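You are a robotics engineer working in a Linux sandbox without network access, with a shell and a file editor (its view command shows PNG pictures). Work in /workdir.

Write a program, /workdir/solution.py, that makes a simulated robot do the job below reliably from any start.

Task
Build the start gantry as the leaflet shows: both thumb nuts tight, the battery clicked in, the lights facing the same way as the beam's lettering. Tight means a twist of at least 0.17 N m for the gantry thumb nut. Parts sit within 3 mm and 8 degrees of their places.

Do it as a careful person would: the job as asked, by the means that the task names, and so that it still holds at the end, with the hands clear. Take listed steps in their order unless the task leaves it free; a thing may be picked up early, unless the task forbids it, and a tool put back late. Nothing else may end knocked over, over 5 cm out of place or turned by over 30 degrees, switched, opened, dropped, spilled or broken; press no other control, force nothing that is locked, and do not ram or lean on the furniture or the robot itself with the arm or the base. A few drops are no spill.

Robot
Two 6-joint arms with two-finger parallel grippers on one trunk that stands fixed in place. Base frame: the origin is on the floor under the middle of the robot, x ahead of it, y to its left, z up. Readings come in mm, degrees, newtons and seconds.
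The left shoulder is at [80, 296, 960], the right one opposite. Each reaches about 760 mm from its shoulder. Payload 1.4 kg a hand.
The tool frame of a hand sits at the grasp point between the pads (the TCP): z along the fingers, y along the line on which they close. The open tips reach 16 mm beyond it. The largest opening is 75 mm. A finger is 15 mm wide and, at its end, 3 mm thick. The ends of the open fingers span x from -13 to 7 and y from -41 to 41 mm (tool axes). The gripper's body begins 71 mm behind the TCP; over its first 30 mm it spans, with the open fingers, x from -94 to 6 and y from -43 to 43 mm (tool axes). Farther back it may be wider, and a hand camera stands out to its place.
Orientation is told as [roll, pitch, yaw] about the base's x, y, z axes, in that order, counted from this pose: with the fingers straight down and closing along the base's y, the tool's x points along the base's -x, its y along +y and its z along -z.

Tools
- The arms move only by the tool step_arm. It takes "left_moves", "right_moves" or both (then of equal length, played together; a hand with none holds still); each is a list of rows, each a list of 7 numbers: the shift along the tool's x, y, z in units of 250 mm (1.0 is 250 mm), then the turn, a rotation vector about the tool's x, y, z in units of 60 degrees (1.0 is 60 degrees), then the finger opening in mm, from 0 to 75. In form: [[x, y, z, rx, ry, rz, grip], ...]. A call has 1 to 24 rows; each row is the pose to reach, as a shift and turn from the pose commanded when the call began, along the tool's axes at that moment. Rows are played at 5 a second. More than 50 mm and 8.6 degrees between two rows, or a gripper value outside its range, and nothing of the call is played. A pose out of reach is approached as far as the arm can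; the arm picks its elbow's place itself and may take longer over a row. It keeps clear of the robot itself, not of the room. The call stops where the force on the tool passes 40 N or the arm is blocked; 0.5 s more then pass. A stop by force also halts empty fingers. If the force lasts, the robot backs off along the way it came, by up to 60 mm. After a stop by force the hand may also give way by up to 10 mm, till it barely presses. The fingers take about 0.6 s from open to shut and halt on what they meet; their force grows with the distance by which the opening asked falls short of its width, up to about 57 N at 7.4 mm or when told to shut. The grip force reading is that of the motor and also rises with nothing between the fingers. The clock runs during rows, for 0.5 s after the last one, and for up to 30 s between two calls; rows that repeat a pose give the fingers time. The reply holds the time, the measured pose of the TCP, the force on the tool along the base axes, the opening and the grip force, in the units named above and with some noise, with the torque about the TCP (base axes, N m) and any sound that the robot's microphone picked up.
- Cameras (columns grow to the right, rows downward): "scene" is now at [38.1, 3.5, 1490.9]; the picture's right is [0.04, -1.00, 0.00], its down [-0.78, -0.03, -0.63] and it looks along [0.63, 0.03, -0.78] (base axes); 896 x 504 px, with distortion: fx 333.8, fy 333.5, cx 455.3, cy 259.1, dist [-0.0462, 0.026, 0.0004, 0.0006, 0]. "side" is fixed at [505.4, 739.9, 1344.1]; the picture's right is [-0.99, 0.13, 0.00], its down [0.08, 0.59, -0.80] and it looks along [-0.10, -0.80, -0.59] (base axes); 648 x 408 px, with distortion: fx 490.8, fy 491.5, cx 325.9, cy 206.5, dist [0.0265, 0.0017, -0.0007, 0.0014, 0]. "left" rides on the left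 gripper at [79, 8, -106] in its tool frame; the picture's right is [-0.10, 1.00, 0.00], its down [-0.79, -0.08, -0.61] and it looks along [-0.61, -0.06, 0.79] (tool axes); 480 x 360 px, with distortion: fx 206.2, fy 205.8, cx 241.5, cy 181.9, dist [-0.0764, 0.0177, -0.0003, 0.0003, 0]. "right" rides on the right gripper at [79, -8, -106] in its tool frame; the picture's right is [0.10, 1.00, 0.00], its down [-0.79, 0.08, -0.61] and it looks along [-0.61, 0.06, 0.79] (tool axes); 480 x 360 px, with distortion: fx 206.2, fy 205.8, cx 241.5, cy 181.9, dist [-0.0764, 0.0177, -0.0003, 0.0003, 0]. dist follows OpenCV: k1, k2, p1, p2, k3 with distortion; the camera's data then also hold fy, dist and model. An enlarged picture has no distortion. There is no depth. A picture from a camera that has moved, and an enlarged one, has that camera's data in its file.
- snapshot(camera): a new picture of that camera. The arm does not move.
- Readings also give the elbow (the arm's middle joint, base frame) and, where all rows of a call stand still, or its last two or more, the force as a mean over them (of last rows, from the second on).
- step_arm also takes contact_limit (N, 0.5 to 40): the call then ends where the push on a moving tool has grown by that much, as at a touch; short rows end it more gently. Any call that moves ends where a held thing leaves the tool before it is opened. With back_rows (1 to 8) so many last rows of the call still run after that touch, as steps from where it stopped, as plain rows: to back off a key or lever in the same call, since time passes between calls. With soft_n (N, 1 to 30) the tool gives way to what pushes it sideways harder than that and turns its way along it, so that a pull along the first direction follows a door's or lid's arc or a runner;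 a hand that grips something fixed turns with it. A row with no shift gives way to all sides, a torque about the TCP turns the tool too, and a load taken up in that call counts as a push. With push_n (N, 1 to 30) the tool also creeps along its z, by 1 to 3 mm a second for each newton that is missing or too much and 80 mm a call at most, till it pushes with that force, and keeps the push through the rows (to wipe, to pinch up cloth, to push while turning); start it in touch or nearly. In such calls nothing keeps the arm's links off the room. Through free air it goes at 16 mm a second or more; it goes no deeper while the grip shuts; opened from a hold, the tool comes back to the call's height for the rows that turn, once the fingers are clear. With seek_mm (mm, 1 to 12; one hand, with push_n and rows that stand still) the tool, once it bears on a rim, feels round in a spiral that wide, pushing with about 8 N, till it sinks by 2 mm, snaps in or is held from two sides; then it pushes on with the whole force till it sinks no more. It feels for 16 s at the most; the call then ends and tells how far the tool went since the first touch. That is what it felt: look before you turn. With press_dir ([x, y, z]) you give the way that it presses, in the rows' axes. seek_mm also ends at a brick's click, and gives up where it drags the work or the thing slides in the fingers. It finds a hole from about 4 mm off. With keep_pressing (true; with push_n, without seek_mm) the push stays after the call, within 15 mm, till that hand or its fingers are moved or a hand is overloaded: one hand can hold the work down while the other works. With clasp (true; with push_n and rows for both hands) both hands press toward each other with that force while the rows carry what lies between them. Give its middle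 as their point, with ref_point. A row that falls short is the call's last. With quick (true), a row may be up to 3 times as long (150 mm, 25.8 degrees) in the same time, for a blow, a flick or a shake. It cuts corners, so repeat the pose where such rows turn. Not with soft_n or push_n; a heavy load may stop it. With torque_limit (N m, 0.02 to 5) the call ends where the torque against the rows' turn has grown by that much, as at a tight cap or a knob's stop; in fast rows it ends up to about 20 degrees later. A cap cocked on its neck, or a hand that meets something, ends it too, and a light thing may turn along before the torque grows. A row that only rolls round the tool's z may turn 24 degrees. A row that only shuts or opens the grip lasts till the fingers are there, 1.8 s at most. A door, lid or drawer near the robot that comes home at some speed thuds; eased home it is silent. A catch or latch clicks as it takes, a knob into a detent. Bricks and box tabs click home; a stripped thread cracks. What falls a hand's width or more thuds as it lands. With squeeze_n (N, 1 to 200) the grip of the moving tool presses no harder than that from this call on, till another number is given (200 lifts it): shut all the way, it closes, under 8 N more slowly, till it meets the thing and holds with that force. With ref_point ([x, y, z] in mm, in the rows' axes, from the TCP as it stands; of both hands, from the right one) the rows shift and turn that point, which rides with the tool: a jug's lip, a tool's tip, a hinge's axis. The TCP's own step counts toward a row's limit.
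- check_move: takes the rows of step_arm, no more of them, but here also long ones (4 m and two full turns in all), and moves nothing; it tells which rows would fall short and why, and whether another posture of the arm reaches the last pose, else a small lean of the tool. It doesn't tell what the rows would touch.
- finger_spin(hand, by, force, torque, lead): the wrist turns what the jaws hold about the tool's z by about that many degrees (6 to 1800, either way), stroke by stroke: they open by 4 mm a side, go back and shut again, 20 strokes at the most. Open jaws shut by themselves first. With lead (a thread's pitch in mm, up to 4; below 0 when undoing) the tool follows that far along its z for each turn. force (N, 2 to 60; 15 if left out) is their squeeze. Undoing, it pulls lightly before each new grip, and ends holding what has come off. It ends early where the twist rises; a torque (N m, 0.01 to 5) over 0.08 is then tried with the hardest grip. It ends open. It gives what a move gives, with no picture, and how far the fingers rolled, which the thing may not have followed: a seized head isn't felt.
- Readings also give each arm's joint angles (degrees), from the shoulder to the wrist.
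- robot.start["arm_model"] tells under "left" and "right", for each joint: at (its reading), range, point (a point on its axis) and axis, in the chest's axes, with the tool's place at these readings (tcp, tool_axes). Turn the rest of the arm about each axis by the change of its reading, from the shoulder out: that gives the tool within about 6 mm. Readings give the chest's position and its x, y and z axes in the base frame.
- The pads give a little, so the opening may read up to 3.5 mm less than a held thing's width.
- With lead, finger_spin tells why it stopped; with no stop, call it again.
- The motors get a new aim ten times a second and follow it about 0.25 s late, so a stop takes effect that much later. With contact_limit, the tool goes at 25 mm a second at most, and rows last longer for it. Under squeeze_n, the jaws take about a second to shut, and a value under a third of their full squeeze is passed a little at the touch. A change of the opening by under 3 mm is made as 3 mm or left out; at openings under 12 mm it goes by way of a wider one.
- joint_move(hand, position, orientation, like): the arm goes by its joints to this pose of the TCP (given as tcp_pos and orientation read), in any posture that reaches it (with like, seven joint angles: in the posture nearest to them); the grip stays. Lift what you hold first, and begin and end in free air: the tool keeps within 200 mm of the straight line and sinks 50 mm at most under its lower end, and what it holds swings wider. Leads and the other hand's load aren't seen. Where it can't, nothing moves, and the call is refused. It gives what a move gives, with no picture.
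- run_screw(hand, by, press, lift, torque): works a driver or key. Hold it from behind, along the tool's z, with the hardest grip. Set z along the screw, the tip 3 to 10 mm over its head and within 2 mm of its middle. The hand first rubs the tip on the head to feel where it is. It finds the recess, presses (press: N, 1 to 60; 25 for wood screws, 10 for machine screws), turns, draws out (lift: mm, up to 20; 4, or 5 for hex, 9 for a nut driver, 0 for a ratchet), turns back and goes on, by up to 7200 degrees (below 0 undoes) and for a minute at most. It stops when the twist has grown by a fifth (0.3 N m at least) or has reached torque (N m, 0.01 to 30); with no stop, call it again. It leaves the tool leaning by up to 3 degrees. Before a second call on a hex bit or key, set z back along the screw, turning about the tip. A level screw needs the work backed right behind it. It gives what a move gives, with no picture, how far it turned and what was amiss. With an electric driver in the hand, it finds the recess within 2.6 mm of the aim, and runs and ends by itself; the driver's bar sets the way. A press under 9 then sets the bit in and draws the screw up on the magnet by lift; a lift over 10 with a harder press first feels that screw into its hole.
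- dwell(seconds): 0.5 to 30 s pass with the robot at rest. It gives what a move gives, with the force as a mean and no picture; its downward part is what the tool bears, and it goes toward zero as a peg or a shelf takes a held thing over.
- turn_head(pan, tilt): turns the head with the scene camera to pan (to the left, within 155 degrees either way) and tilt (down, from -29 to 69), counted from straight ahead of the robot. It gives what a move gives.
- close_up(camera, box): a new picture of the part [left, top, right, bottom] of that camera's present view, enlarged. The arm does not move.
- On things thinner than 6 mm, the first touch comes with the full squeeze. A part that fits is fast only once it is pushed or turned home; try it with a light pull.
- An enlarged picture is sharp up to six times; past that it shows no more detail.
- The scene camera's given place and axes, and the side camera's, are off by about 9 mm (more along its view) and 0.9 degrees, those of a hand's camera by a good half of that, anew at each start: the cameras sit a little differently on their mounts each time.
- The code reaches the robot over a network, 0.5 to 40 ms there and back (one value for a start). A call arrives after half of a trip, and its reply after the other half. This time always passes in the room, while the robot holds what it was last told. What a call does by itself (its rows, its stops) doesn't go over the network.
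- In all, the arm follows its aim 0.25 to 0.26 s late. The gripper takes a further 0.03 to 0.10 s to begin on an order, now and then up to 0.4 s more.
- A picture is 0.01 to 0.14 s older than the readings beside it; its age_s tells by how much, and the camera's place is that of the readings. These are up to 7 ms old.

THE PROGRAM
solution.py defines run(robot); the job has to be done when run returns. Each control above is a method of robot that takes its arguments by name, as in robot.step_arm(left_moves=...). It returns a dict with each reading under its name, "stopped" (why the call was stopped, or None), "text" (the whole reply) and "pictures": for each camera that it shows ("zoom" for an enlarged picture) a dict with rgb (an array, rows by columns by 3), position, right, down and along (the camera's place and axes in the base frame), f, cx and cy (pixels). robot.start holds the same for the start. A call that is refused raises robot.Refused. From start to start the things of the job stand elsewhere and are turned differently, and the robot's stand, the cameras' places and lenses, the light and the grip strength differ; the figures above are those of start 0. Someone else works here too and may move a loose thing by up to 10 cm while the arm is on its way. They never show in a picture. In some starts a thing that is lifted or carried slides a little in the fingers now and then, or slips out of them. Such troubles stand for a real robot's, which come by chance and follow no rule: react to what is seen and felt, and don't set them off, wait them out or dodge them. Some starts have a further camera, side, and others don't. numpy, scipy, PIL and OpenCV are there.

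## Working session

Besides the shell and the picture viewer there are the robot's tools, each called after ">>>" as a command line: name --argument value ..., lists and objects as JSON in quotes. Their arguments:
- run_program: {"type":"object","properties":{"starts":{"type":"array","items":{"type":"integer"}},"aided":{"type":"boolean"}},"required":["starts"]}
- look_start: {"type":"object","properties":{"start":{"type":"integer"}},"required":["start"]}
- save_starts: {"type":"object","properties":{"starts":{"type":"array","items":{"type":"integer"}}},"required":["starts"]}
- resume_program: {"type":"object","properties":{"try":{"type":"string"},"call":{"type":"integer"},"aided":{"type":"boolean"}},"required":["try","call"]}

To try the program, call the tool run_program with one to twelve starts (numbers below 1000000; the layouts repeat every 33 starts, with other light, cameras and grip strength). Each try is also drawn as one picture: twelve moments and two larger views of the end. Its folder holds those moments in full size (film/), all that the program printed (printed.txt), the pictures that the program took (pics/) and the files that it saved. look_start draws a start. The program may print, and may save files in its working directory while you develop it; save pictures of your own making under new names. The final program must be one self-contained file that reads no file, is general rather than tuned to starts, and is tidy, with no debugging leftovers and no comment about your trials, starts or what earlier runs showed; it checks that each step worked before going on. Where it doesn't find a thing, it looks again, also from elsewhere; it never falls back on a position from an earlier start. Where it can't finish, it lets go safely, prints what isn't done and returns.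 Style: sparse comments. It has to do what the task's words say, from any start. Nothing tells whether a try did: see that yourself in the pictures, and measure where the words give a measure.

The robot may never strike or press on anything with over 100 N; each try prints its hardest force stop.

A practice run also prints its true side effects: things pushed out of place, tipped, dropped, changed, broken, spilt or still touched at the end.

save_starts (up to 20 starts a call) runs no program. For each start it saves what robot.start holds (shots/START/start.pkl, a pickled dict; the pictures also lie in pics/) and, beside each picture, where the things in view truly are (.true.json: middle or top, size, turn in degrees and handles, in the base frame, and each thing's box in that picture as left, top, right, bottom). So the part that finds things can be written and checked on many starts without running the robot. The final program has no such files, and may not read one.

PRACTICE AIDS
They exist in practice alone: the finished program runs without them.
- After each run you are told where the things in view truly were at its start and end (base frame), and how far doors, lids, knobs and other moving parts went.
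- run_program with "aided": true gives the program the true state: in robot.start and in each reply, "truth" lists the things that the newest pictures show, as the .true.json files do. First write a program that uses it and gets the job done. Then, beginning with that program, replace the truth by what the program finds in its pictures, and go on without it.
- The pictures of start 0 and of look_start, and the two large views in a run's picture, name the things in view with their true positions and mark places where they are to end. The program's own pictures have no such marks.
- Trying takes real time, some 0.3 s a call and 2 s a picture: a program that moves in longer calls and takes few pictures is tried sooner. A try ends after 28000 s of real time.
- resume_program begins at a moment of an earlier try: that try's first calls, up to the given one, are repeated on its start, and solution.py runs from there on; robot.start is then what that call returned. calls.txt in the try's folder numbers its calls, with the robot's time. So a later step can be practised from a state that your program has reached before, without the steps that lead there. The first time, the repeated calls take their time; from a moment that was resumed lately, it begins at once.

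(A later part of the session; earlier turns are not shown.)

```bash
cd /workdir; cat src/i_build.py
```

```text
# ---------------------------------------------------------------- building

# A part's parent, the poses that fill its place there, how high above them it begins to enter and by which points,
# below which height it has entered, and its play once it sits.
Seat = collections.namedtuple('Seat', 'parent poses entry tips inside play')
NUT_SEAT, THREAD_TOP, NUT_WIDTH = PLATE + TOWER + BEAM, 149.0, 25.2
NUT_GRASP = tf((0, 0, 19.5), ry(math.pi))
NUT_TORQUE = 0.38
RODS = (-ROD_X, ROD_X)
CARRY_HEIGHTS = (14, 28, 42, 58)


def all_seats():
    """The seats in the leaflet's order."""
    def at(xs, z, twins=spins(1)):
        return np.vstack([tf((x, 0, z)) @ twins for x in xs])

    def seat(parent, poses, entry, inside=None, tips=np.zeros((1, 3)), play=variance((0.3, 0.3, 0.3), (1, 1, 2))):
        return Seat(parent, poses, entry, tips, inside or entry - 5, play)

    seats = {'tower ' + n: seat('base', at(RODS, PLATE, spins(4)), ROD_TOP - PLATE) for n in '12'}
    seats['beam'] = seat('base', at([0], PLATE + TOWER, spins(2)), ROD_TOP - PLATE - TOWER, tips=np.outer(RODS, EX),
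                         play=variance((0.4, 0.4, 0.2), (0.2, 0.05, 0.15)))
    for n in '12':
        seats['nut ' + n] = seat('base', at(RODS, THREAD_TOP, spins(24)), ROD_TOP - THREAD_TOP)
    seats['battery'] = seat('beam', at([BATTERY_X], BEAM, spins(2)), 7, 6.3)
    for colour in ('red', 'green', 'yellow'):
        seats[colour + ' light'] = seat('beam', at([LIGHT_X[colour]], BEAM - PEG), PEG)
    seats['flag'] = seat('beam', at([FLAG_X], BEAM - PEG), PEG)
    return seats


def rod_thing():
    shape = Shape(1e3, 1e3)
    shape.prism(ring(3, 8), 0, ROD_TOP, ANY)
    return Thing(shape.done(), ANY, (0, 0, 0), 1, [], [(1, (-3, -2, 100), (3, 2, 158), [(0, 0, 140)])], spins(24))


def stretch(sites):
    """How far the farther rod stands from the shoulder on its side."""
    rods = sites[:, None, :2, 3] + sites[:, None, :2, 0] * np.array(RODS)[:, None]
    return np.linalg.norm(rods[..., None, :] - [shoulder(hand)[:2] for hand in SIDE], axis=-1).min(2).max(1)


class Builder(Hands):
    """Builds the gantry step by step."""

    def __init__(self, robot):
        super().__init__(robot)
        self.seats, self.placed, self.done, self.site = all_seats(), {}, set(), None
        self.ignorance, self.attempts = self.belief.copy(), collections.Counter()

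    def persist(self, step, *args):
        """Repeats a step after mishaps and changes, till it works or they have been too many."""
        patience, shaken = 12.0, False
        while True:
            try:
                if shaken:
                    self.recover()
                return step(*args)
            except Exception as trouble:
                self.note(f'TROUBLE {trouble}' + ('' if isinstance(trouble, Trouble) else traceback.format_exc()))  #D
                patience, shaken = patience - (0.7 if isinstance(trouble, Changed) else 2), True
                if patience < 0:
                    raise Trouble(trouble) from trouble

    def get_ready(self):
        for hand, arm in self.arms.items():
            self.park(hand) if self.eyes.known else arm.follow([PARKED[hand]])
        self.belief.restore(self.ignorance)
        self.eyes.known.clear()
        self.eyes.face_table()
        self.eyes.find_table(self.eyes.overview())
        self.survey()
        if 'base' in self.missing():
            raise Trouble('the base was not found')
        for hand in SIDE:
            self.calibrate(hand)
        self.park(hand)
        view = self.eyes.picture(SCENE, self.eyes.corners('base'), 20)
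        if not self.eyes.measure([view], 'base') or self.eyes.surprise > 4 * SURPRISING:
            raise Trouble('the cameras do not agree on the base')

    def free_seats(self, name):
        taken = [S[:3, 3] for other, S in self.placed.items() if other != name and other[:-1] == name[:-1]]
        return np.array([S for S in self.seats[name].poses if all(np.linalg.norm(S[:3, 3] - p) > 50 for p in taken)])

    def needs(self, name):
        """What a part's seat asks of the hand that brings it."""
        return dict(rise=self.seats[name].entry + 20, firm=name == 'battery')

    # ------------------------------------------------------------ a place to build on

    def sweep(self, site, height):
        """The poses that the base passes on its way to a site."""
        start = self.pose('base')
        return [('base', raised(nudged(start, gap(site, start) * k), height)) for k in np.linspace(0, 1, 5)]

    def way(self):
        """The room that the base needs to get to its site; none if it is there."""
        there = np.linalg.norm(gap(self.site, self.pose('base')) * (1, 1, 1, 0, 0, ROD_X)) < 10
        return [] if there else self.sweep(self.site, CARRY_HEIGHTS[-1]) + [('base', self.site)]

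    def choose_site(self):
        """Where the base should stand for the wrists to turn both nuts; the fewer things in the way, the better."""
        if self.pose('base')[1, 0] < 0:
            self.belief.relabel('base', spins(2)[1])
        start = self.pose('base')
        sites = np.array([start] + [tf((x, y, TABLE), rz(yaw * RAD)) for x in range(340, 451, 10)
                                    for y in range(-70, 71, 10) for yaw in range(75, 106, 5)])
        far = stretch(sites)
        cost = (np.maximum(far - 385, 0) / 11 + 50 * (far > 420) + abs(sites[:, 0, 0]) * 6 + np.maximum(380 - sites[:, 0, 3], 0) / 20
                + np.linalg.norm(sites[:, :2, 3] - start[:2, 3], axis=1) / 100)
        cost[1:] += 2.5 + 100 * (self.elbow_room('base', sites[1:], []) < 8)
        for name, T in self.layout('base'):
            P = (apply(T, self.balls[name][:, :3]) - sites[1:, None, :3, 3]) @ sites[1:, :3, :3]
            spare = (block_distance(P, tf(), np.array([150, 35, 150])) - self.balls[name][:, 3]).min(1)
            cost[1:] += (spare < 18) * (100 if name in SCENERY else 2.5) + 0.5 * np.exp(-spare.clip(0) / 40)
        self.note(f'site {sites[cost.argmin(), :2, 3]} {heading(sites[cost.argmin()]) / RAD:.0f} cost {cost.min():.1f} from {start[:2, 3]}')  #D
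        return sites[cost.argmin()]

    def outlook(self, name):
        """The layout as it will be when this part's turn comes, and the poses that the part then has to reach."""
        poses, names = {'base': self.site}, list(self.seats)
        for earlier in names[:names.index(name)]:
            poses[earlier] = poses[self.seats[earlier].parent] @ self.seats[earlier].poses[-(earlier[-1] == '2')]
        goals = poses[self.seats[name].parent] @ self.seats[name].poses
        if name[-1] in '12':
            poses.pop(name[:-1] + '1', None)
        return list(poses.items()) + self.layout('base', *names[:names.index(name) + 1]), goals

    def holes(self, name):
        """The seats in which a part with a peg may wait for another grasp: any way round, in its own or the flag's hole."""
        places = {LIGHT_X.get(name.split()[0], FLAG_X), FLAG_X} if name.endswith(('light', 'flag')) else ()
        return [tf((x, 0, BEAM - PEG)) @ S for x in sorted(places) for S in spins(4)]

    def route_for(self, name, layout, goals, now=None, keep_off=(), without=(), start=None):
        layout, now = ([item for item in items or () if item[0] not in without] for items in (layout, now))

        def rests():
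            yield from self.rests(name, layout + list(keep_off))
            if self.holes(name):
                yield goals[0] @ inv(self.seats[name].poses[0]) @ self.holes(name), [1.5] * len(self.holes(name))

        return plan(self.worlds(layout), self.things[name], self.grasps[name], self.pose(name) if start is None else start,
                    goals, self.needs(name), rests, self.worlds(now) if now else None)

    def route_aside(self, name, keep_off, without=(), start=None):
        """A move that puts a part where it can be fetched when its turn comes."""
        (layout, goals), now = self.outlook(name), self.layout(name)
        return self.route_for(name, layout + now, goals, now, keep_off, without, start)

    def unblock(self, name, route, keep_off=(), gently=False):
        """Moves what keeps a part from being fetched, or else shoves the part; `route` plans it without some others."""
        T = self.pose(name)
        spare = {other: self.elbow_room(name, T[None], [(other, self.pose(other))], False)[0] for other in self.loose()}
        near = sorted((other for other in spare if other != name and spare[other] < 130), key=spare.get)
        near = sorted(near, key=lambda other: not route([other])) if near and route(near) else []
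        fence = [(name, tf(shift) @ T) for shift in lifted(ring(90, 10), 0)]
        for other in near:
            move = self.route_aside(other, fence + list(keep_off))
            if move:
                self.note(f'== {other} blocks {name}: {move.hand} {move.cost:.1f} to {move.stop[:3, 3]}')  #D
                self.transfer(other, move)
                return True
        low = [other for other in near if self.eyes.corners(other)[:, 2].max() < TABLE + 32]
        return not gently and (any(self.shove(other, keep_off) for other in low)
                               or self.shove(name, keep_off, lambda end: route(start=end)))

    def face_beam(self):
        """Settles which way round the beam is to go: the way in which it and the parts on it are easier brought."""
        seat, efforts = all_seats()['beam'], []
        names = [name for name in self.loose() if name == 'beam' or self.seats[name].parent == 'beam']
        for S in seat.poses:
            self.seats['beam'] = seat._replace(poses=S[None])
            moves = {name: self.route_for(name, *self.outlook(name)) or self.route_aside(name, self.way()) for name in names}
            efforts.append(sum(move.cost if move else 60 if name == 'beam' else 25 for name, move in moves.items()))
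        self.seats['beam'] = seat._replace(poses=seat.poses[[np.argmin(efforts)]])
        self.note(f'site beam {np.array(efforts)}')  #D

    def clear_site(self, way):
        """Moves the parts that lie in the base's way, or that could not be fetched once the gantry stands."""
        waiting = [name for name in self.seats if name in self.eyes.known]
        for again in range(4):
            for name in [name for name in waiting if name in self.eyes.known]:
                blocking = way and self.elbow_room(name, self.pose(name)[None], way, False)[0] < 12
                later = None if blocking else self.route_for(name, *self.outlook(name))
                if later and later.cost < 12:
                    waiting.remove(name)
                    continue
                move = self.route_aside(name, way)
                if move and (not later or move.cost < later.cost + 2):
                    self.note(f'== staging {name} blocking {blocking} later {later and later.cost} {move.hand} {move.cost:.1f} to {move.stop[:3, 3]}')  #D
                    self.transfer(name, move)
                elif later or (again and not self.unblock(name, functools.partial(self.route_aside, name, way), way,
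                                                          gently=not blocking and bool(way or name.startswith('tower')))):
                    self.note(f'leaving {name} {later and later.cost}')  #D
                    waiting.remove(name)

    def transfer(self, name, move):
        """Picks a part up, and takes it to the move's stop if there is one."""
        arm, height = self.arms[move.hand], 28 + (self.seats[name].entry if self.belief.parent[name] else 0)
        self.pick(name, move)
        self.placed.pop(name, None)
        arm.line(raised(arm.pose, height), speed=10)
        self.check_hold(move.hand, name)
        if move.stop is not None and on_beam(move.stop):
            hole = min(self.holes(name), key=lambda S: abs(self.pose('beam') @ S - move.stop).sum())
            self.insert(name, move.hand, hole)
        elif move.stop is not None:
            self.put_down(name, move.hand, move.stop)

    def carry_base(self):
        """Takes the base to the site, with a hand at the top of each rod."""
        start, rod = self.pose('base'), rod_thing()
        height = next((h for h in CARRY_HEIGHTS if all(
            self.elbow_room(name, T[None], self.sweep(self.site, h), False)[0] > 9 for name, T in self.layout('base', 'leaflet'))), CARRY_HEIGHTS[-1])
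        grasps, worlds = Grasps(rod), self.worlds(self.layout('base'))
        for hand in SIDE:
            self.park(hand)
        for hand, side in SIDE.items():
            twins = tf((ROD_X * side, 0, 0)) @ rod.twins
            cost = grasps.costs + sum(grasps.table(worlds[hand], T @ twins, rise=height + 5) for T in (start, self.site))
            cost += 3 * np.maximum((start @ twins[:, None] @ grasps.poses)[..., 1, 2] * side, 0)
            if np.isinf(cost.min()):
                raise Trouble(f'the {hand} hand finds no hold on the base')
            twin, grasp = np.unravel_index(cost.argmin(), cost.shape)
            self.approach(hand, 'base', twins[twin] @ grasps.poses[grasp], 22)
        for hand in SIDE:
            self.shut(hand, 'base', 6)
        start = self.pose('base')
        holds, weight = {hand: inv(start) @ arm.pose for hand, arm in self.arms.items()}, dict.fromkeys(SIDE, 4.0)

        def go(a, b, speed):
            n = math.ceil(max(np.linalg.norm(gap(b, a) * (1, 1, 1, 0, 0, 150)) / speed, 1))
            poses = np.array([nudged(a, gap(b, a) * (k + 1) / n) for k in range(n)])
            play({arm: arm.commands(arm.path(poses @ holds[hand]), weight[hand]) for hand, arm in self.arms.items()})
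            sag = {hand: (b @ holds[hand] - arm.pose)[2, 3] for hand, arm in self.arms.items()}
            self.note(f'carry sag {sag} weight {weight} off {gap(self.arms["left"].pose, b @ holds["left"]) / SC}')  #D
            if min(arm.width for arm in self.arms.values()) < 3:
                raise Trouble('the base has slipped')
            return sag

        try:
            here = start
            for k in range(4):
                sag = go(here, raised(start, height + k), 5)
                here = raised(start, height + k)
                if max(sag.values()) < 4:
                    break
                weight = {hand: np.clip(weight[hand] + sag[hand] / 3.5, 0, 10) for hand in SIDE}
            go(here, raised(self.site, height), 14)
            go(raised(self.site, height), raised(self.site, -3), 4)
        finally:
            self.set_base_down(holds)

    def set_base_down(self, holds):
        for force in (3, 5, 0):
            play({arm: ([arm.read + arm.strain(-force * EZ)] * 3, None) for arm in self.arms.values()})
        poses = [arm.pose @ inv(holds[hand]) for hand, arm in self.arms.items()]
        rods = [apply(T, (ROD_X * side, 0, ROD_TOP)) for T, side in zip(poses, SIDE.values())]
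        along = rods[0] - rods[1]
        self.belief.put('base', None, tf(np.r_[np.mean(rods, axis=0)[:2], TABLE], rz(math.atan2(along[1], along[0]))),
                        variance((3, 3, 0.3), (0.2, 0.2, 1.2)))
< truncated lines 267-343 >
...at.parent) @ S, seat.entry), seat.tips)

    def watch(self, cameras, name, S):
        """Measures a part and its parent together, close up where they meet. Returns whether a camera saw both."""
        eyes, parent, both = self.eyes, self.seats[name].parent, False
        for camera in cameras:
            close = eyes.picture(camera, np.vstack([eyes.corners(name), self.mouths(name, S)]),
                                 6 + 2 * eyes.spread(camera, name))
            found = eyes.measure([eyes.picture(camera, eyes.corners(parent), 6), close], parent)
            if self.holder(name):
                if self.arms[self.holder(name)].width < 8:
                    raise Trouble(f'the {name} has slipped')
                self.belief.loosen(name, sliding(0.15, 0.2))
                both |= bool(eyes.pursue([close], name, sliding(3, 4)) and found)
            else:
                both |= bool(eyes.measure([close], name) and found)
        return both

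    def post_witness(self, hand, name, S):
        """Brings the other hand's camera to where it sees from the side what this hand's sees only in depth."""
        arm, other, seat = self.arms[hand], OTHER[hand], self.seats[name]
        mouths, tool = self.mouths(name, S), self.tool(name, S, seat.entry + 3)
        point, (q, low) = mouths.mean(0), arm.path([tool, self.tool(name, S, 0)])
        options = np.array(self.viewpoints(other, point, 240 + 0.4 * np.ptp(mouths[:, 1]), 25, (0.1, 0.7)))
        if len(options):
            options = options[World(self.eyes, other, [], low).clearance(options, self.arms[other].width) > 20]
        if not len(options):
            return [hand + ' camera', SCENE]
        eyes = (fk(other, options) @ tf(MOUNT))[:, :3, 3]
        merit = np.linalg.norm(np.cross(unit(eyes - point), unit(apply(tool, MOUNT) - point)), axis=1)
        merit -= np.linspace(0, 0.15, len(options))
        for shape, T in [(Balls(hand, q, arm.width), tf()), (self.eyes.shape(hand), tool)] + [
                (self.things[thing].shape, T) for thing, T in self.layout(seat.parent)]:
            for spot in point + np.outer((3, 12), EZ):
                merit -= 0.4 * shape.hides(apply(inv(T), eyes), apply(inv(T), spot))
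        self.note(f'witness merit {merit.max():.2f} of {len(options)} from {eyes[merit.argmax()] - point}')  #D
        self.travel(other, options[merit.argmax()])
        self.look(other, 'base')
        return [hand + ' camera', other + ' camera']

    def line_up(self, hand, name, S, cameras, aside):
        """Holds a part just over its mouth, so that the shoulder alone would lower it in."""
        arm, entry = self.arms[hand], self.seats[name].entry
        arm.line(self.tool(name, S, entry + 5), speed=8)
        for k in range(4):
            if not self.watch(cameras, name, S) and not self.watch([SCENE], name, S):
                raise Trouble(f'the {name} was not seen over its place')
            tip = self.belief.local[name][:3, 3]
            way = arm.arc(tip)
            if arm.settle(tf(3 * way + aside) @ self.tool(name, S, entry), tip, 0.3 + 0.05 * k, 1.3, 1.2,
                          0.25 if name == 'beam' else 1.2, way=way):
                break
        self.note(f'aligned {k} {self.offset(name, S) / SC} way {way[:2]} sd {np.sqrt(np.diag(self.belief.doubt(self.seats[name].parent, name))) / SC}')  #D

    def within(self, name, S, height):
        """Whether a part is in line with its seat, and lower over it than that."""
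        off = self.offset(name, S)
        return off[2] < height and np.linalg.norm(off[:2]) < 4

    def enter(self, hand, name, S, cameras):
        """Lowers a part into its mouth, and rubs it about if it bears on the rim. Returns whether it is in."""
        arm, inside, tip = self.arms[hand], self.seats[name].inside, self.belief.local[name][:3, 3]
        arm.sink(12, tip)
        if self.offset(name, S)[2] > self.seats[name].entry + 1:
            arm.sink(12, tip)
        self.note(f'sunk {self.offset(name, S) / SC}')  #D
        if not self.within(name, S, inside):
            arm.wiggle(tip, 1.5, 4)
            self.note(f'wiggled {self.offset(name, S) / SC}')  #D
        self.jostle()
        self.watch(cameras, name, S)
        self.note(f'seen {self.offset(name, S) / SC}')  #D
        entered = self.within(name, S, inside)
        self.feel(hand, name, S, entered)
        return entered

    def feel(self, hand, name, S, entered):
        """Mends the one thing that the hand's camera judges badly, a part's distance, by what the part has met."""
        seat, off = self.seats[name], self.offset(name, S)
        if len(seat.tips) == 1 and name != 'battery' and (entered or abs(off[2] - seat.entry) < 5):
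            sight = np.r_[2 * unit(self.belief.local[name][:3, 3] - MOUNT) * (1, 0, 1), 0, 0, 0]
            self.belief.loosen(name, np.outer(sight, sight))
            felt = tf(S[:3, 3] + (seat.entry - 0.4) * EZ, turn(off[3:]) @ S[:3, :3])
            self.belief.observe(seat.parent, name, felt,
                                np.linalg.inv(variance((0.5, 0.5, 1e3) if entered else (1e3, 1e3, 0.5), 1e3)))
            self.note(f'felt {self.offset(name, S) / SC}')  #D

    def run_home(self, hand, name, S, cameras):
        """Takes a part that has entered all the way down. Returns whether it got there."""
        arm, tip = self.arms[hand], self.belief.local[name][:3, 3]
        for level in (90, 14, 0):
            if level < self.offset(name, S)[2] - 8:
                arm.line(self.tool(name, S, level), speed=8)
                self.jostle()
                self.watch(cameras, name, S)
                self.note(f'lowered {self.offset(name, S) / SC}')  #D
        for again in range(3):
            if again:
                arm.wiggle(tip, 1.5, 6)
            arm.press(8, tip)
            self.jostle()
            self.watch(cameras, name, S)
            self.note(f'pressed {self.offset(name, S) / SC}')  #D
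            if self.within(name, S, 1.8):
                return True
        return False

    def clicked(self, hand):
        return any(sound in self.arms[hand].heard for sound in ('snap', 'click'))

    def click_in(self, hand, name, S, cameras):
        """Presses a part that stands in its socket harder and harder. Returns whether it clicked home."""
        arm, tip = self.arms[hand], self.belief.local[name][:3, 3]
        with contextlib.suppress(Stopped):
            for force in range(9, 37, 3):
                arm.press(force, tip)
                self.note(f'pressed {force} {self.offset(name, S) / SC} {arm.reply[hand + "_contact_force"]}')  #D
                if self.clicked(hand):
                    break
        arm.relax()
        self.jostle()
        return self.clicked(hand) or (self.watch(cameras, name, S) and self.within(name, S, 1.5))

    def lead_in(self, hand, name, S, cameras):
        """Tries till a part is home, a little more aside each time; draws it out again if it will not go."""
        arm, finish = self.arms[hand], self.click_in if name == 'battery' else self.run_home
        try:
            for attempt in range(5):
                self.line_up(hand, name, S, cameras, rz(2.4 * attempt) @ EX * 0.3 * attempt * (attempt > 1))
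                if self.enter(hand, name, S, cameras) and finish(hand, name, S, cameras):
                    return
                arm.relax()
                arm.regain()
            raise Trouble(f'the {name} did not go in')
        except Trouble:
            arm.line(raised(arm.pose, max(self.seats[name].entry + 12 - self.offset(name, S)[2], 5)), speed=8)
            raise

    def insert(self, name, hand, S):
        arm, seat = self.arms[hand], self.seats[name]
        self.park(OTHER[hand])
        self.travel(hand, arm.path([self.tool(name, S, seat.entry + 20)])[0])
        self.check_hold(hand, name)
        self.look(hand, seat.parent)
        cameras = self.post_witness(hand, name, S)
        self.placed[name], arm.heard = S, ''
        self.lead_in(hand, name, S, cameras)
        arm.relax()
        self.jostle()
        self.release(hand, name, seat.parent)
        if name == 'battery' and self.clicked(hand):
            self.belief.put(name, seat.parent, S, seat.play)
        elif not self.sits(name, cameras):
            raise Trouble(f'the {name} does not sit in its place')

    def onlookers(self, name, cameras):
        """Cameras that may show a part: these, the head's, and then the hands' from one place after another."""
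        yield cameras
        yield [SCENE]
        for hand in sorted(SIDE, key=lambda hand: -SIDE[hand] * self.pose(name)[1, 3]):
            self.park(OTHER[hand])
            for q in self.viewpoints(hand, self.eyes.corners(name).mean(0), 220, 25, (0.3, 0.9))[:9:4]:
                self.travel(hand, q)
                yield [hand + ' camera']

    def sits(self, name, cameras=()):
        """Looks whether a part sits where it was last placed."""
        seat, S, sightings = self.seats[name], self.placed[name], 0
        self.belief.put(name, seat.parent, S, variance((1, 1, 2), (2, 2, 3)))
        self.eyes.known += [name] * (name not in self.eyes.known)
        for cameras in self.onlookers(name, cameras):
            if self.watch(cameras, name, S):
                self.note(f'seated {cameras} {self.offset(name, S) / SC}')  #D
                if self.within(name, S, 2.5) and np.linalg.norm(self.offset(name, S)[3:5]) < 6 * RAD:
                    self.belief.put(name, seat.parent, S, seat.play)
                    return True
                sightings += 1
                if sightings == 3:
                    break
        if sightings:
            del self.placed[name]
        else:
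            self.lose(name)
        return False

    # ------------------------------------------------------------ making parts fast

    def stroke(self, hand, name):
        """The joint angles of the longest clockwise stroke round a nut, and the grasp that begins it."""
        N = tf(self.pose(name)[:3, 3])
        angles = np.arange(360, -361, -7.8) * RAD
        tools = np.array([N @ tf(R=rz(a)) @ NUT_GRASP for a in angles])
        path = self.arms[hand].solve(tools)
        good = room(path) > 0.5
        good[good] = self.worlds(self.layout(name))[hand].clearance(path[good], NUT_WIDTH + OPENING) > -2 if good.any() else []
        runs = [list(run) for ok, run in itertools.groupby(range(len(path)), lambda k: good[k]) if ok]
        run = max(runs, key=len, default=[])
        return tools[run], path[run]

    def tighten(self, hand, name):
        """Twists a nut harder and harder in a firm grip. Returns whether it stood the torque."""
        arm, turned, torques = self.arms[hand], 0.0, [0.0]
        self.shut(hand, name, NUT_WIDTH)
        for k in range(40):
            turned += arm.twist(min(0.42 + 0.015 * k, 0.8), 3)
            torques.append(arm.reply[hand + '_moment'][2])
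            if min(torques[-2:]) > NUT_TORQUE or turned > (50 if max(torques) > 0.15 else 12):
                break
        self.note(f'twists {np.array(torques)} turned {turned:.1f}')  #D
        arm.relax()
        return min(torques[-2:]) > NUT_TORQUE

    def screw(self, name):
        """Runs a nut down stroke by stroke, in a light grip that would slip at the seat, and then tightens it."""
        hand = max(SIDE, key=lambda hand: len(self.stroke(hand, name)[0]))
        arm, cameras = self.arms[hand], [hand + ' camera']
        S = tf(np.r_[self.placed[name][:2, 3], NUT_SEAT])
        tools, path = self.stroke(hand, name)
        self.note(f'== screw {name} {hand} stroke {7.8 * len(path)}')  #D
        if len(path) < 6:
            raise Trouble(f'no hand can turn the {name}')
        self.park(OTHER[hand])
        self.approach(hand, name, inv(self.pose(name)) @ tools[2], NUT_WIDTH + OPENING)
        stalled = False
        for _ in range(4000 // len(path) // 7):
            tools, path = self.stroke(hand, name)
            arm.settle(tools[0], across=1.5, up=1.2, tilt=3, yaw=25, tries=2)
            if stalled and self.tighten(hand, name):
                break
            self.shut(hand, name, NUT_WIDTH, 14)
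            commands, way = arm.commands(self.stroke(hand, name)[1][1 + 4 * stalled:], -3)
            try:
                arm.send(commands[:-1], way, torque_limit=0.1)
                stalled = np.linalg.norm(gap(arm.pose, tools[-1])[:2]) > 5
            except Stopped as e:
                self.note(f'stopped {e}'[:70])  #D
                stalled = True
            self.note(f'stroke off {gap(arm.pose, tools[-1]) / SC} lag {(ik(hand, arm.aim) - arm.read)[5] / RAD:.1f} m {arm.reply[hand + "_moment"][2]}')  #D
            arm.fingers(NUT_WIDTH + OPENING)
            self.jostle()
            self.belief.loosen(name, variance((0.1, 0.1, 0.7), (0.2, 0.2, 0)))
            self.wind_back(hand, name)
            self.watch(cameras, name, S)
            self.placed[name] = raised(S, self.offset(name, S)[2])
            stalled |= self.offset(name, S)[2] < -0.3
            self.note(f'   nut {self.offset(name, S)[:3]} base {self.pose("base")[:2, 3]} {heading(self.pose("base")) / RAD:.1f}')  #D
        else:
            raise Trouble(f'the {name} did not come tight')
        arm.fingers(NUT_WIDTH + OPENING)
        self.jostle()
        self.withdraw(hand)
        self.placed[name] = S
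        if not self.sits(name, cameras):
            raise Trouble(f'the {name} is fast, but not down on the beam')

    def wind_back(self, hand, name):
        arm, path = self.arms[hand], self.stroke(hand, name)[1]
        arm.follow(path[max(np.linalg.norm(path - arm.q, axis=1).argmin() - 1, 0)::-1], 48)

    # ------------------------------------------------------------ the whole job

    def step(self, name):
        """Does what is left to do with a part."""
        self.done.discard(name)
        self.free_hands(name)
        if name in self.placed and (name not in self.eyes.known or self.belief.parent[name] == self.seats[name].parent):
            self.sits(name)
        if not self.at_home(name):
            self.mount(name)
        if name.startswith('nut'):
            self.screw(name)
        self.done.add(name)

    def stand_down(self):
        self.free_hands()
        for hand in SIDE:
            self.park(hand)

    def build(self):
        self.persist(self.get_ready)
        self.persist(self.make_room)
        for name in self.seats:
            self.persist(self.step, name)
        self.persist(self.stand_down)
        for name in filter(self.holes, self.seats):
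            self.persist(self.step, name)


def run(robot):
    builder = Builder(robot)
    for phase in (builder.build, lambda: builder.persist(builder.stand_down)):
        try:
            phase()
        except Trouble as trouble:
            print(f'Could not go on: {trouble}.')
    left = [name for name in builder.seats if name not in builder.done]
    print(f'Not done: {", ".join(left)}.' if left else 'The gantry is built.')
```

```bash
cd /workdir; sed -n 262,346p src/i_build.py; cat src/h_job.py
```

```text
        poses = [arm.pose @ inv(holds[hand]) for hand, arm in self.arms.items()]
        rods = [apply(T, (ROD_X * side, 0, ROD_TOP)) for T, side in zip(poses, SIDE.values())]
        along = rods[0] - rods[1]
        self.belief.put('base', None, tf(np.r_[np.mean(rods, axis=0)[:2], TABLE], rz(math.atan2(along[1], along[0]))),
                        variance((3, 3, 0.3), (0.2, 0.2, 1.2)))
        for arm in self.arms.values():
            arm.fingers(22)
        for hand in SIDE:
            self.withdraw(hand)
            self.look(hand, 'base')
        self.note(f'base off site {gap(self.pose("base"), self.site) / SC}')  #D

    def make_room(self):
        self.free_hands()
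        self.search(self.seats)
        if self.site is None:
            self.site = self.choose_site()
            self.face_beam()
        if self.way():
            self.clear_site(self.way())
            self.search(self.seats)
            if any(self.elbow_room(name, self.pose(name)[None], [('base', self.site)], False)[0] < 6 for name in self.loose()):
                self.site = None
                raise Changed('the place for the base is not clear')
            self.carry_base()
        self.site = self.pose('base')
        self.clear_site([])

    def free_hands(self, but=None):
        for hand in SIDE:
            if self.held(hand) not in (None, but):
                self.put_down(self.held(hand), hand)

    # ------------------------------------------------------------ fitting the parts

    def at_home(self, name):
        """Whether a part is believed to be in its own seat, the right way round."""
        return (name in self.placed and self.belief.parent[name] == self.seats[name].parent
                and any(np.allclose(S[:2], self.placed[name][:2]) for S in self.seats[name].poses))

    def mount(self, name):
        """Fetches a part, by way of the table or a spare hole where it needs another grasp, and fits it."""
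        seat = self.seats[name]
        for _ in range(8):
            hand = self.holder(name)
            if hand:
                seats = self.free_seats(name)
                costs = self.fitness(hand, name, self.pose(seat.parent) @ seats, **self.needs(name))
                self.attempts[name] += 1
                if np.isfinite(costs.min()) and self.attempts[name] % 3:
                    return self.insert(name, hand, seats[costs.argmin()])
                self.grasps[name].shun(inv(self.belief.local[name]), 0.3)
                self.put_down(name, hand)
            self.survey()
            if name not in self.eyes.known:
                self.search([name])
            if name not in self.eyes.known:
                raise Trouble(f'the {name} was not found')
            route = functools.partial(self.route_for, name, self.layout(name), self.pose(seat.parent) @ self.free_seats(name), None, ())
            move = route()
            if move is None:
                if self.unblock(name, route):
                    continue
                raise Trouble(f'no way was found to bring the {name} to its place')
            self.note(f'== {name}: {move.hand} cost {move.cost:.1f} tilt {math.acos(-(self.pose(name) @ move.twin @ self.grasps[name].poses[move.grasp])[2, 2]) / RAD:.0f} stop {None if move.stop is None else move.stop[:3, 3]}')  #D
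            self.transfer(name, move)
        raise Trouble(f'the {name} was not brought into a fit grasp')

    def offset(self, name, S):
        """How a part lies against a seat, in the parent's axes."""
        return gap(inv(self.pose(self.seats[name].parent)) @ self.pose(name), S)

    def jostle(self):
        self.belief.loosen('base', variance((1, 1, 0.02), (0.02, 0.02, 0.4)))

    def tool(self, name, S, height):
        """The pose of the tool that holds a part so high over its seat."""
        return raised(self.pose(self.seats[name].parent) @ S, height) @ inv(self.belief.local[name])

    def mouths(self, name, S):
        seat = self.seats[name]
        return apply(raised(self.pose(seat.parent) @ S, seat.entry), seat.tips)

    def watch(self, cameras, name, S):
        """Measures a part and its parent together, close up where they meet. Returns whether a camera saw both."""


# ---------------------------------------------------------------- handling

PARKED = {hand: np.array([22 * side, -25, 30, 70, 0, 0]) * RAD for hand, side in SIDE.items()}
GAZE = np.array([-math.sin(25 * RAD), 0, math.cos(25 * RAD)])
SCENERY = ('leaflet', 'rack')
HOVERS = ((85, 10), (40, 45), (60, 0))
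FIRM = 200


def sliding(shift, angle):
    """The covariance of a thing's slide between the fingers."""
    return variance((shift, 0.03, shift), (0.05, angle, 0.05))


class Hands:
    """Finds, picks up, carries and puts down the things."""

    def __init__(self, robot):
        self.robot, self.belief, self.things = robot, Belief(), all_things()
        self.arms = {hand: Arm(robot, self.belief, hand) for hand in SIDE}
        self.eyes = Eyes(robot, self.belief, self.arms, self.things)
        self.grasps = {name: Grasps(thing) for name, thing in self.things.items() if thing.pinches}
        self.balls = {name: shape_balls(thing.shape, tf()) for name, thing in self.things.items()}
        self.pad_give, self.shoved, self.misses = 2.2, collections.Counter(), collections.Counter()

    def pose(self, name):
        return self.belief.pose(name)

    def held(self, hand):
        return next((name for name in self.eyes.known if self.belief.parent[name] == hand), None)

    def holder(self, name):
        return next((hand for hand in SIDE if self.held(hand) == name), None)

    def lose(self, name):
        self.belief.hand_over(name, None)
        self.eyes.known.remove(name)

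    def loose(self):
        return [name for name in self.eyes.known if name in self.grasps and self.belief.parent[name] is None]

    def layout(self, *without):
        return [(name, self.pose(name)) for name in self.eyes.known
                if name not in without and self.belief.parent[name] not in SIDE]

    def world(self, hand, *without):
        return World(self.eyes, hand, self.layout(*without))

    def worlds(self, layout):
        return {hand: World(self.eyes, hand, layout, PARKED[OTHER[hand]]) for hand in SIDE}

    def elbow_room(self, name, poses, layout, edges=True):
        """How far a thing would keep from the others and from the table's edges, at each of these poses."""
        balls = self.balls[name]
        P = balls[:, :3] @ poses[:, :3, :3].swapaxes(1, 2) + poses[:, None, :3, 3]
        x, y, _ = np.moveaxis(apply(inv(self.pose('table')), P), -1, 0)
        spare = np.min([-x - 20, x + TABLE_DEPTH, y - 20, TABLE_WIDTH - y - 20], axis=0) + (0 if edges else 1e3)
        for other, T in layout:
            for B, half in self.things[other].shape.blocks:
                spare = np.minimum(spare, block_distance(P, T @ B, half))
        return (spare - balls[:, 3]).min(1)

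    def rests(self, name, layout):
        """Free poses in which to put a thing down, tilt by tilt, with what each costs."""
        thing = self.things[name]
        grid = lifted(list(itertools.product(range(240, 561, 20), range(-440, 441, 20))), 0)
        remote = np.hypot(grid[:, 0] - 380, np.maximum(abs(grid[:, 1]) - 60, 0) / 2)
        for (R, period), tippy in zip(thing.rests, thing.tippy):
            poses, costs = [], []
            for yaw in range(0, period, 30) if tippy < np.inf else ():
                options = np.tile(resting(thing.shape, rz(yaw * RAD) @ R, (0, 0)), (len(grid), 1, 1))
                options[:, :3, 3] += grid
                if not yaw or np.ptp((thing.shape.corners @ R.T)[:, :2], axis=0).max() > 42:
                    spare = self.elbow_room(name, options, layout)
                merit = np.where(spare > 20, np.minimum(spare, 80) - 0.4 * remote, -np.inf)
                for _ in range(12):
                    if merit.max() > -np.inf:
                        k = merit.argmax()
                        poses.append(options[k])
                        costs.append(tippy + 10 / spare[k])
                        merit[np.linalg.norm(grid - grid[k], axis=1) < 75] = -np.inf
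            if poses:
                yield np.array(poses), costs

    def travel(self, hand, q, width=None):
        arm, name = self.arms[hand], self.held(hand)
        load = shape_balls(self.things[name].shape, self.belief.local[name]) if name else np.zeros((0, 4))
        path = self.world(hand).route(arm.q, q, max(arm.width, width or 0), load)
        if width:
            arm.grip = float(width)
        arm.follow(path, 36 if name else 45)
        arm.regain()

    def park(self, hand):
        if abs(self.arms[hand].q - PARKED[hand]).max() > 8 * RAD:
            self.travel(hand, PARKED[hand])

    def look(self, hand, name, more=0.0):
        camera = hand + ' camera'
        view = self.eyes.picture(camera, self.eyes.corners(name), 6 + 3 * self.eyes.spread(camera, name))
        return self.eyes.measure([view], name, more)

    def viewpoints(self, hand, point, distance, margin, steep=(0.6, 1)):
        """Postures from which the hand's camera sees a point, the easiest first; `steep` bounds the sine of its dip."""
        arm, world = self.arms[hand], self.world(hand)
        poses = np.array([tf(point, rz(way * RAD) @ ry(lean * RAD) @ rz(roll * RAD) @ OVER)
                          for way in range(0, 360, 20) for lean in (10, 30, 50, 70) for roll in range(0, 360, 30)])
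        poses = poses @ tf(-MOUNT - distance * GAZE)
        q = arm.solve(poses)
        cameras = (poses @ tf(MOUNT))[:, :3, 3]
        dip = (cameras[:, 2] - point[2]) / distance
        good = (room(q) > 6) & (dip > steep[0]) & (dip <= steep[1])
        good[good] = world.clearance(q[good], arm.width, enough=margin + 1) > margin if good.any() else []
        for name, T in self.layout():
            good[good] = ~self.things[name].shape.hides(apply(inv(T), cameras[good]), apply(inv(T), point + (0, 0, 25)))
        return sorted(q[good], key=lambda q: abs(q - arm.q) @ JOINT_ARMS + 2000 / room(q))

    def missing(self):
        return [name for name in self.things if name not in self.eyes.known]

    def review(self, view):
        """Searches a picture for the things that have left their places, and for all that are missing."""
        moved = [name for name in self.loose() + ['base'] * (view.camera == SCENE)
                 if name in self.eyes.known and self.eyes.gone(view, name)]
        self.note(f'{moved} seem gone in {view.camera}') if moved else 0  #D
        for name in moved + self.missing():
            if view.camera == SCENE or name in self.grasps:
                self.eyes.find(view, name)

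    def survey(self):
        self.review(self.eyes.overview())

    def search(self, wanted):
        """Looks for missing things: with the head's camera, and then with the hands' from place to place."""
        for hand in SIDE:
            self.park(hand)
        self.survey()
        places = [np.array([x, y, TABLE]) for y in (130, 380, -130, -380) for x in (540, 330)]
        while places and set(wanted) & set(self.missing()):
            last = [self.pose(name)[:3, 3] for name in wanted if name in self.missing() and name in self.belief.local]
            point = places.pop(int(cdist(places, last).min(1).argmin()) if last else 0)
            hand = 'left' if point[1] > 0 else 'right'
            self.park(OTHER[hand])
            for q in self.viewpoints(hand, point, 320, 45)[:1]:
                self.travel(hand, q, 60)
                self.look(hand, 'base')
                self.review(self.eyes.picture(hand + ' camera'))

    def calibrate(self, hand):
        """Learns where the hand's camera sits and how the joints misread, from three views of the base that agree."""
        arm, taken, agreeing, before = self.arms[hand], [], 0, self.belief.copy()
        self.park(OTHER[hand])
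        for along in (40, 0, 80) * 3:
            point = self.pose('base')[:3, 3] + (0, along * SIDE[hand], 10)
            options = self.viewpoints(hand, point, 290, 25 if agreeing else 45, (0.7, 1))[:40]
            if not options:
                continue
            self.travel(hand, max(options, key=lambda q: min([abs(q - t)[2:].sum() for t in taken], default=0)), 60)
            taken.append(arm.q)
            self.eyes.check_fingers(hand)
            if self.look(hand, 'base', 0.06):
                agreeing += 1
            if agreeing and self.eyes.surprise > 3 * SURPRISING:
                self.note('calibration starts afresh')  #D
                self.belief.restore(before)
                agreeing = 0
            if agreeing == 3:
                return
        if not agreeing:
            raise Trouble(f'the {hand} camera did not make out the base')

    def recognise(self, hand, name):
        """Makes sure of how a loose thing lies, from close by. Returns whether it lies about as believed."""
        thing, camera, before = self.things[name], hand + ' camera', self.pose(name)
        span = 6 + 2.5 * self.eyes.spread(camera, name)
        view = self.eyes.picture(camera, self.eyes.corners(name), span + 10)
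        seen = self.eyes.identify(view, name, apply(before, thing.spine.mean(0)), span, before)
        seen = seen._replace(pose=seen.pose @ nearest_twin(thing, seen.pose, before))
        good = seen.backed > self.eyes.least(name) + 0.08 and seen.coloured > 0.1
        if good and np.linalg.norm(gap(seen.pose, before)[3:]) > 25 * RAD:
            self.eyes.lay(camera, name, seen)
            return False
        found = self.eyes.measure([view], name, start=seen.pose if good else None)
        if found is False:
            self.lose(name)
            if not self.eyes.find(self.eyes.picture(camera), name):
                self.eyes.phantoms.append((name, apply(before, thing.shape.centre)))
        return found is not False

    def approach(self, hand, name, G, width):
        """Brings the fingers round a thing, looking at it on the way; open ones open wider where there is room."""
        arm, world, tool = self.arms[hand], self.world(hand), self.pose(name) @ G
        way_in = arm.solve(np.array([backed_off(tool, back) for back in (0, 20, 40)]))
        if width > OPENING and world.clearance(way_in, width + 10).min() > 4:
            width += 10
        hovers = arm.solve(np.array([raised(backed_off(tool, back), up) for back, up in HOVERS]))
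        hover = next((q for q in hovers if room(q) > 2 and world.clearance(q[None], width)[0] > 8), way_in[-1])
        self.travel(hand, hover, width)
        if name in self.loose() and not self.recognise(hand, name):
            raise Changed(f'the {name} does not lie as expected')
        self.review(self.eyes.picture(hand + ' camera'))
        if name not in self.loose():
            self.look(hand, 'base')
        for back in (24, 0):
            tool = self.pose(name) @ G
            if np.isinf(self.world(hand, name).cost(tool[None], width, 10, slack=1)[0]):
                raise Changed(f'the {name} is not free to be taken so')
            arm.line(*([backed_off(tool, 40), backed_off(tool, back)] if back else [raised(tool, 1.5)]))
            if self.look(hand, name) is False:
                self.belief.loosen(name, variance((4, 4, 0), (0, 0, 5)))
                if name != 'base' and name not in self.loose():
                    self.lose(name)
                raise Trouble(f'the {name} is no longer there')
            if back:
                arm.settle(backed_off(self.pose(name) @ G, back), across=2.5, up=3, tilt=3, yaw=3, tries=2)
        arm.settle(self.pose(name) @ G, across=1.2, up=1.0, tilt=2.5, yaw=3, tries=4)

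    def shut(self, hand, name, width, squeeze=FIRM):
        """Shuts the fingers on a thing; too narrow a grip has caught only an edge, unless the pads are softer."""
        arm = self.arms[hand]
        arm.fingers(0, squeeze_n=squeeze)
        if abs(arm.width - width) > 1.5 or arm.reply[hand + '_finger_force'] < min(0.7 * squeeze, 30):
            arm.fingers(0)
        self.note(f'width {arm.width} of {width} force {arm.reply[hand + "_finger_force"]}') if squeeze == FIRM else 0  #D
        if not -2.5 < width - arm.width < self.pad_give:
            self.pad_give = min(self.pad_give + 0.5 * (0 < width - arm.width < 4), 4)
            arm.fingers(width + OPENING)
            self.belief.loosen(name, variance((4, 4, 0), (0, 0, 5)))
            raise Trouble(f'the fingers did not shut on the {name}')

    def pick(self, name, move):
        hand, grasps, belief = move.hand, self.grasps[name], self.belief
        arm, G, width = self.arms[hand], grasps.poses[move.grasp], grasps.widths[move.grasp]
        belief.relabel(name, move.twin)
        self.park(OTHER[hand])
        try:
            self.approach(hand, name, G, width + OPENING)
            self.shut(hand, name, width)
        except Trouble as trouble:
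            self.misses[name] += 1
            grasps.shun(G, (0.2 if isinstance(trouble, Changed) else 1.5) * self.misses[name] ** 2)
            raise
        self.misses[name] = 0
        belief.hand_over(name, hand)
        belief.loosen(name, variance((0.7, 3, 0.7), (3, 1.5, 4)), G[:3, 3])
        square = np.cross(belief.local[name][:3, :3] @ G[:3, 1], EY)
        centre = apply(belief.local[name], G[:3, 3])
        squared = tf(centre * (1, 0, 1), turn(square)) @ tf(-centre) @ belief.local[name]
        M = lever(centre - squared[:3, 3])
        belief.observe(hand, name, squared, M.T @ np.linalg.inv(variance((1e3, 0.3, 1e3), (0.6, 1e3, 0.6))) @ M)

    def sees_held(self, hand, name):
        """Measures the thing in the fingers, where it may have slid. Returns whether it was made out."""
        about = inv(self.belief.local[name])[:3, 3]
        if self.arms[hand].width < 8:
            raise Trouble(f'the {name} has slipped out')
        for shift, angle, more in ((0.5, 1, 0.07), (5, 12, -0.02)):
            self.belief.loosen(name, sliding(shift, angle), about)
            if self.look(hand, name, more) is not False:
                return True
        return False

    def check_hold(self, hand, name):
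        if not self.sees_held(hand, name):
            raise Trouble(f'the {name} has slipped in the fingers')

    def withdraw(self, hand):
        """Backs the open hand out along its fingers, or upward where that is freer."""
        arm, world = self.arms[hand], self.world(hand)
        options = []
        for back, up in ((40, 0), (30, 20), (25, 0), (0, 35), (0, 20), (12, 0)):
            q = arm.solve(np.array([raised(backed_off(arm.pose, back * k), up * k) for k in (0.3, 0.6, 1)]))
            if room(q).min() > -1:
                options.append((min(world.clearance(q, arm.width).min(), 3) - 0.1 * len(options), back, up))
        if options:
            _, back, up = max(options)
            arm.line(raised(backed_off(arm.pose, back), up), speed=12)

    def release(self, hand, name, parent):
        arm, width = self.arms[hand], self.arms[hand].width
        arm.fingers(width + 5)
        self.belief.hand_over(name, parent)
        arm.fingers(width + OPENING)
        self.withdraw(hand)

    def fitness(self, hand, name, poses, slack=2.5, **needs):
        """What it costs to bring the held thing to each of these poses, and to let go of it there."""
        world = World(self.eyes, hand, self.layout(), PARKED[OTHER[hand]])
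        return world.cost(poses @ inv(self.belief.local[name]), self.arms[hand].width + OPENING, slack=slack, **needs)

    def resting_place(self, name, hand, planned):
        """The planned pose for the held thing or else the best free one, and how much room the hand lacks there."""
        twins = self.things[name].twins
        free = [np.concatenate(column) for column in zip(*self.rests(name, self.layout()))]
        options = [(planned[None], [0])] if planned is not None else []
        for slack, (poses, extra) in itertools.product((2.5, 6, 12), options + [free] * bool(free)):
            poses = (poses[:, None] @ twins).reshape(-1, 4, 4)
            costs = self.fitness(hand, name, raised(poses, 1), slack) + np.repeat(extra, len(twins))
            if np.isfinite(costs.min()):
                return poses[costs.argmin()], slack
        raise Trouble(f'no place was found to put the {name} down')

    def put_down(self, name, hand, planned=None):
        arm, thing = self.arms[hand], self.things[name]
        T, slack = self.resting_place(name, hand, planned)

        def tool(over):
            return raised(T, over) @ inv(self.belief.local[name])

        def height():
            return self.eyes.corners(name)[:, 2].min() - TABLE

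        self.travel(hand, arm.path([tool(28)])[0])
        sure = self.sees_held(hand, name)
        self.look(hand, 'base')
        self.review(self.eyes.picture(hand + ' camera'))
        if (self.elbow_room(name, T[None], self.layout(), False)[0] < 5
                or np.isinf(self.fitness(hand, name, raised(T, 2)[None], slack + 1)[0])):
            raise Changed(f'the place for the {name} is no longer free')
        if sure:
            arm.line(tool(7), speed=8)
            arm.settle(tool(6), across=5, up=2.5, tilt=1.5, yaw=6, tries=3)
        point = apply(self.belief.local[name], thing.shape.centre)
        for _ in range(3 if sure else 6):
            if arm.sink(np.clip(height() + 4, 8, 12), point) < 3 or height() < -2:
                break
        arm.relax()
        self.note(f'put down at height {height():.1f} off {gap(self.pose(name), T) / SC}')  #D
        self.release(hand, name, None)
        self.eyes.lay_as_is(name)
        self.recognise(hand, name)

    def shoves(self, name):
        """Where the fingertips start, how they move, how hard they bear down, and how the thing will then lie.

        A low thing is dragged by its top, and a tall one is tipped over."""
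        T, thing = self.pose(name), self.things[name]
        spot, top = apply(T, thing.spine.mean(0)), self.eyes.corners(name)[:, 2].max()
        if top < TABLE + 32:
            B, half = max(thing.shape.blocks, key=lambda block: block[1].prod())
            spot[2] = apply(T @ B, half * CUBE)[:, 2].max() + 4
            return [(spot, shift, 4, tf(shift) @ T) for far in (45, 85) for shift in lifted(ring(far, 12), 0)]
        spot[2] = top - 12 - 48 * (name == 'flag') + 6 * name.endswith('light')
        ways = [sign * T[:3, axis] for axis in ((1,) if name == 'flag' else (0, 1)) for sign in (1, -1)]
        return [(spot - 28 * way, 46 * way, 0,
                 resting(thing.shape, turn(np.cross(EZ, way) * 90 * RAD) @ T[:3, :3], spot + (top - TABLE + 25) / 2 * way))
                for way in ways]

    def shove(self, name, keep_off, helps=lambda end: True):
        """Shifts a thing with the shut fingertips, if possible to a pose that helps. Returns whether there was a way."""
        if self.shoved[name] >= 4:
            return False
        T, layout, grasps, options = self.pose(name), self.layout(name), self.grasps[name], []
        round_it, without = self.worlds(layout + [(name, T)]), self.worlds(layout)
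        turns = np.array([tf(R=rz(way * RAD) @ ry(lean * RAD) @ rz(roll * RAD) @ OVER) for way in range(0, 360, 20)
                          for lean in (10, 30, 45, 55, 65) for roll in range(0, 360, 30)])
        tips = turns[:, :3, :3] @ np.array([(x, y, 16) for x in (6.5, -4.65) for y in (-2.7, 2.7)]).T
        turns[:, :3, 3] = np.c_[-tips[:, :2].mean(2), -tips[:, 2].min(1)]
        for start, shift, force, end in self.shoves(name):
            spare = self.elbow_room(name, np.array([nudged(T, gap(end, T) * k) for k in (0.4, 0.7, 1)]), layout)
            if spare.min() < 8 or self.elbow_room(name, end[None], keep_off)[0] < 15:
                continue
            then = min((grasps.table(world, end @ self.things[name].twins) + grasps.costs).min() for world in without.values())
            then = min(then, 8) + 40 / spare[-1] + np.linalg.norm(end[:2, 3] - (400, 0)) / 200
            for hand in SIDE:
                tools = tf(start) @ turns
                cost = sum(without[hand].cost(tf(shift * k) @ tools, 1, rough=True) for k in (0, 1))
                tools = tools[np.argsort(cost)[:min(np.isfinite(cost).sum(), 60)]]
                if len(tools):
                    cost = round_it[hand].cost(tools, 1) + sum(without[hand].cost(tf(shift * k) @ tools, 1) for k in (0.5, 1))
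                    options.append((cost.min() / 2 + then, hand, tools[cost.argmin()], shift, force, end))
        options = sorted((option for option in options if np.isfinite(option[0])), key=lambda option: option[0])
        if not options:
            return False
        cost, hand, tool, shift, force, _ = next((option for option in options[:8] if helps(option[-1])), options[0])
        self.shoved[name] += 1
        self.note(f'== shove {name} {hand} {cost:.1f} tilt {math.acos(-tool[2, 2]) / RAD:.0f} by {shift} {force}')  #D
        arm = self.arms[hand]
        self.park(OTHER[hand])
        self.approach(hand, name, inv(T) @ tool, 1)
        arm.press(force)
        self.lose(name)
        arm.send(*arm.commands(arm.path([tf(shift * k / 8) @ arm.pose for k in range(1, 9)]), -force))
        arm.line(raised(arm.pose, 30))
        self.withdraw(hand)
        self.search([name])
        return True

    def recover(self):
        """Gets both hands clear after a mishap; what is still held stays in the hand."""
        for hand, arm in self.arms.items():
            name = self.held(hand)
            arm.relax()
            if name and arm.width < 8:
                self.lose(name)
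            if not self.held(hand):
                if arm.grip == 0:
                    arm.fingers(arm.width + OPENING)
                if self.world(hand).clearance(arm.q[None], arm.width)[0] < 10:
                    self.withdraw(hand)
        if 'base' in self.eyes.known:
            self.belief.loosen('base', variance((3, 3, 0), (0, 0, 1)))
            self.survey()

    def note(self, text):  #D
        print(f'{self.robot.t:5.0f} {text}')  #D
```

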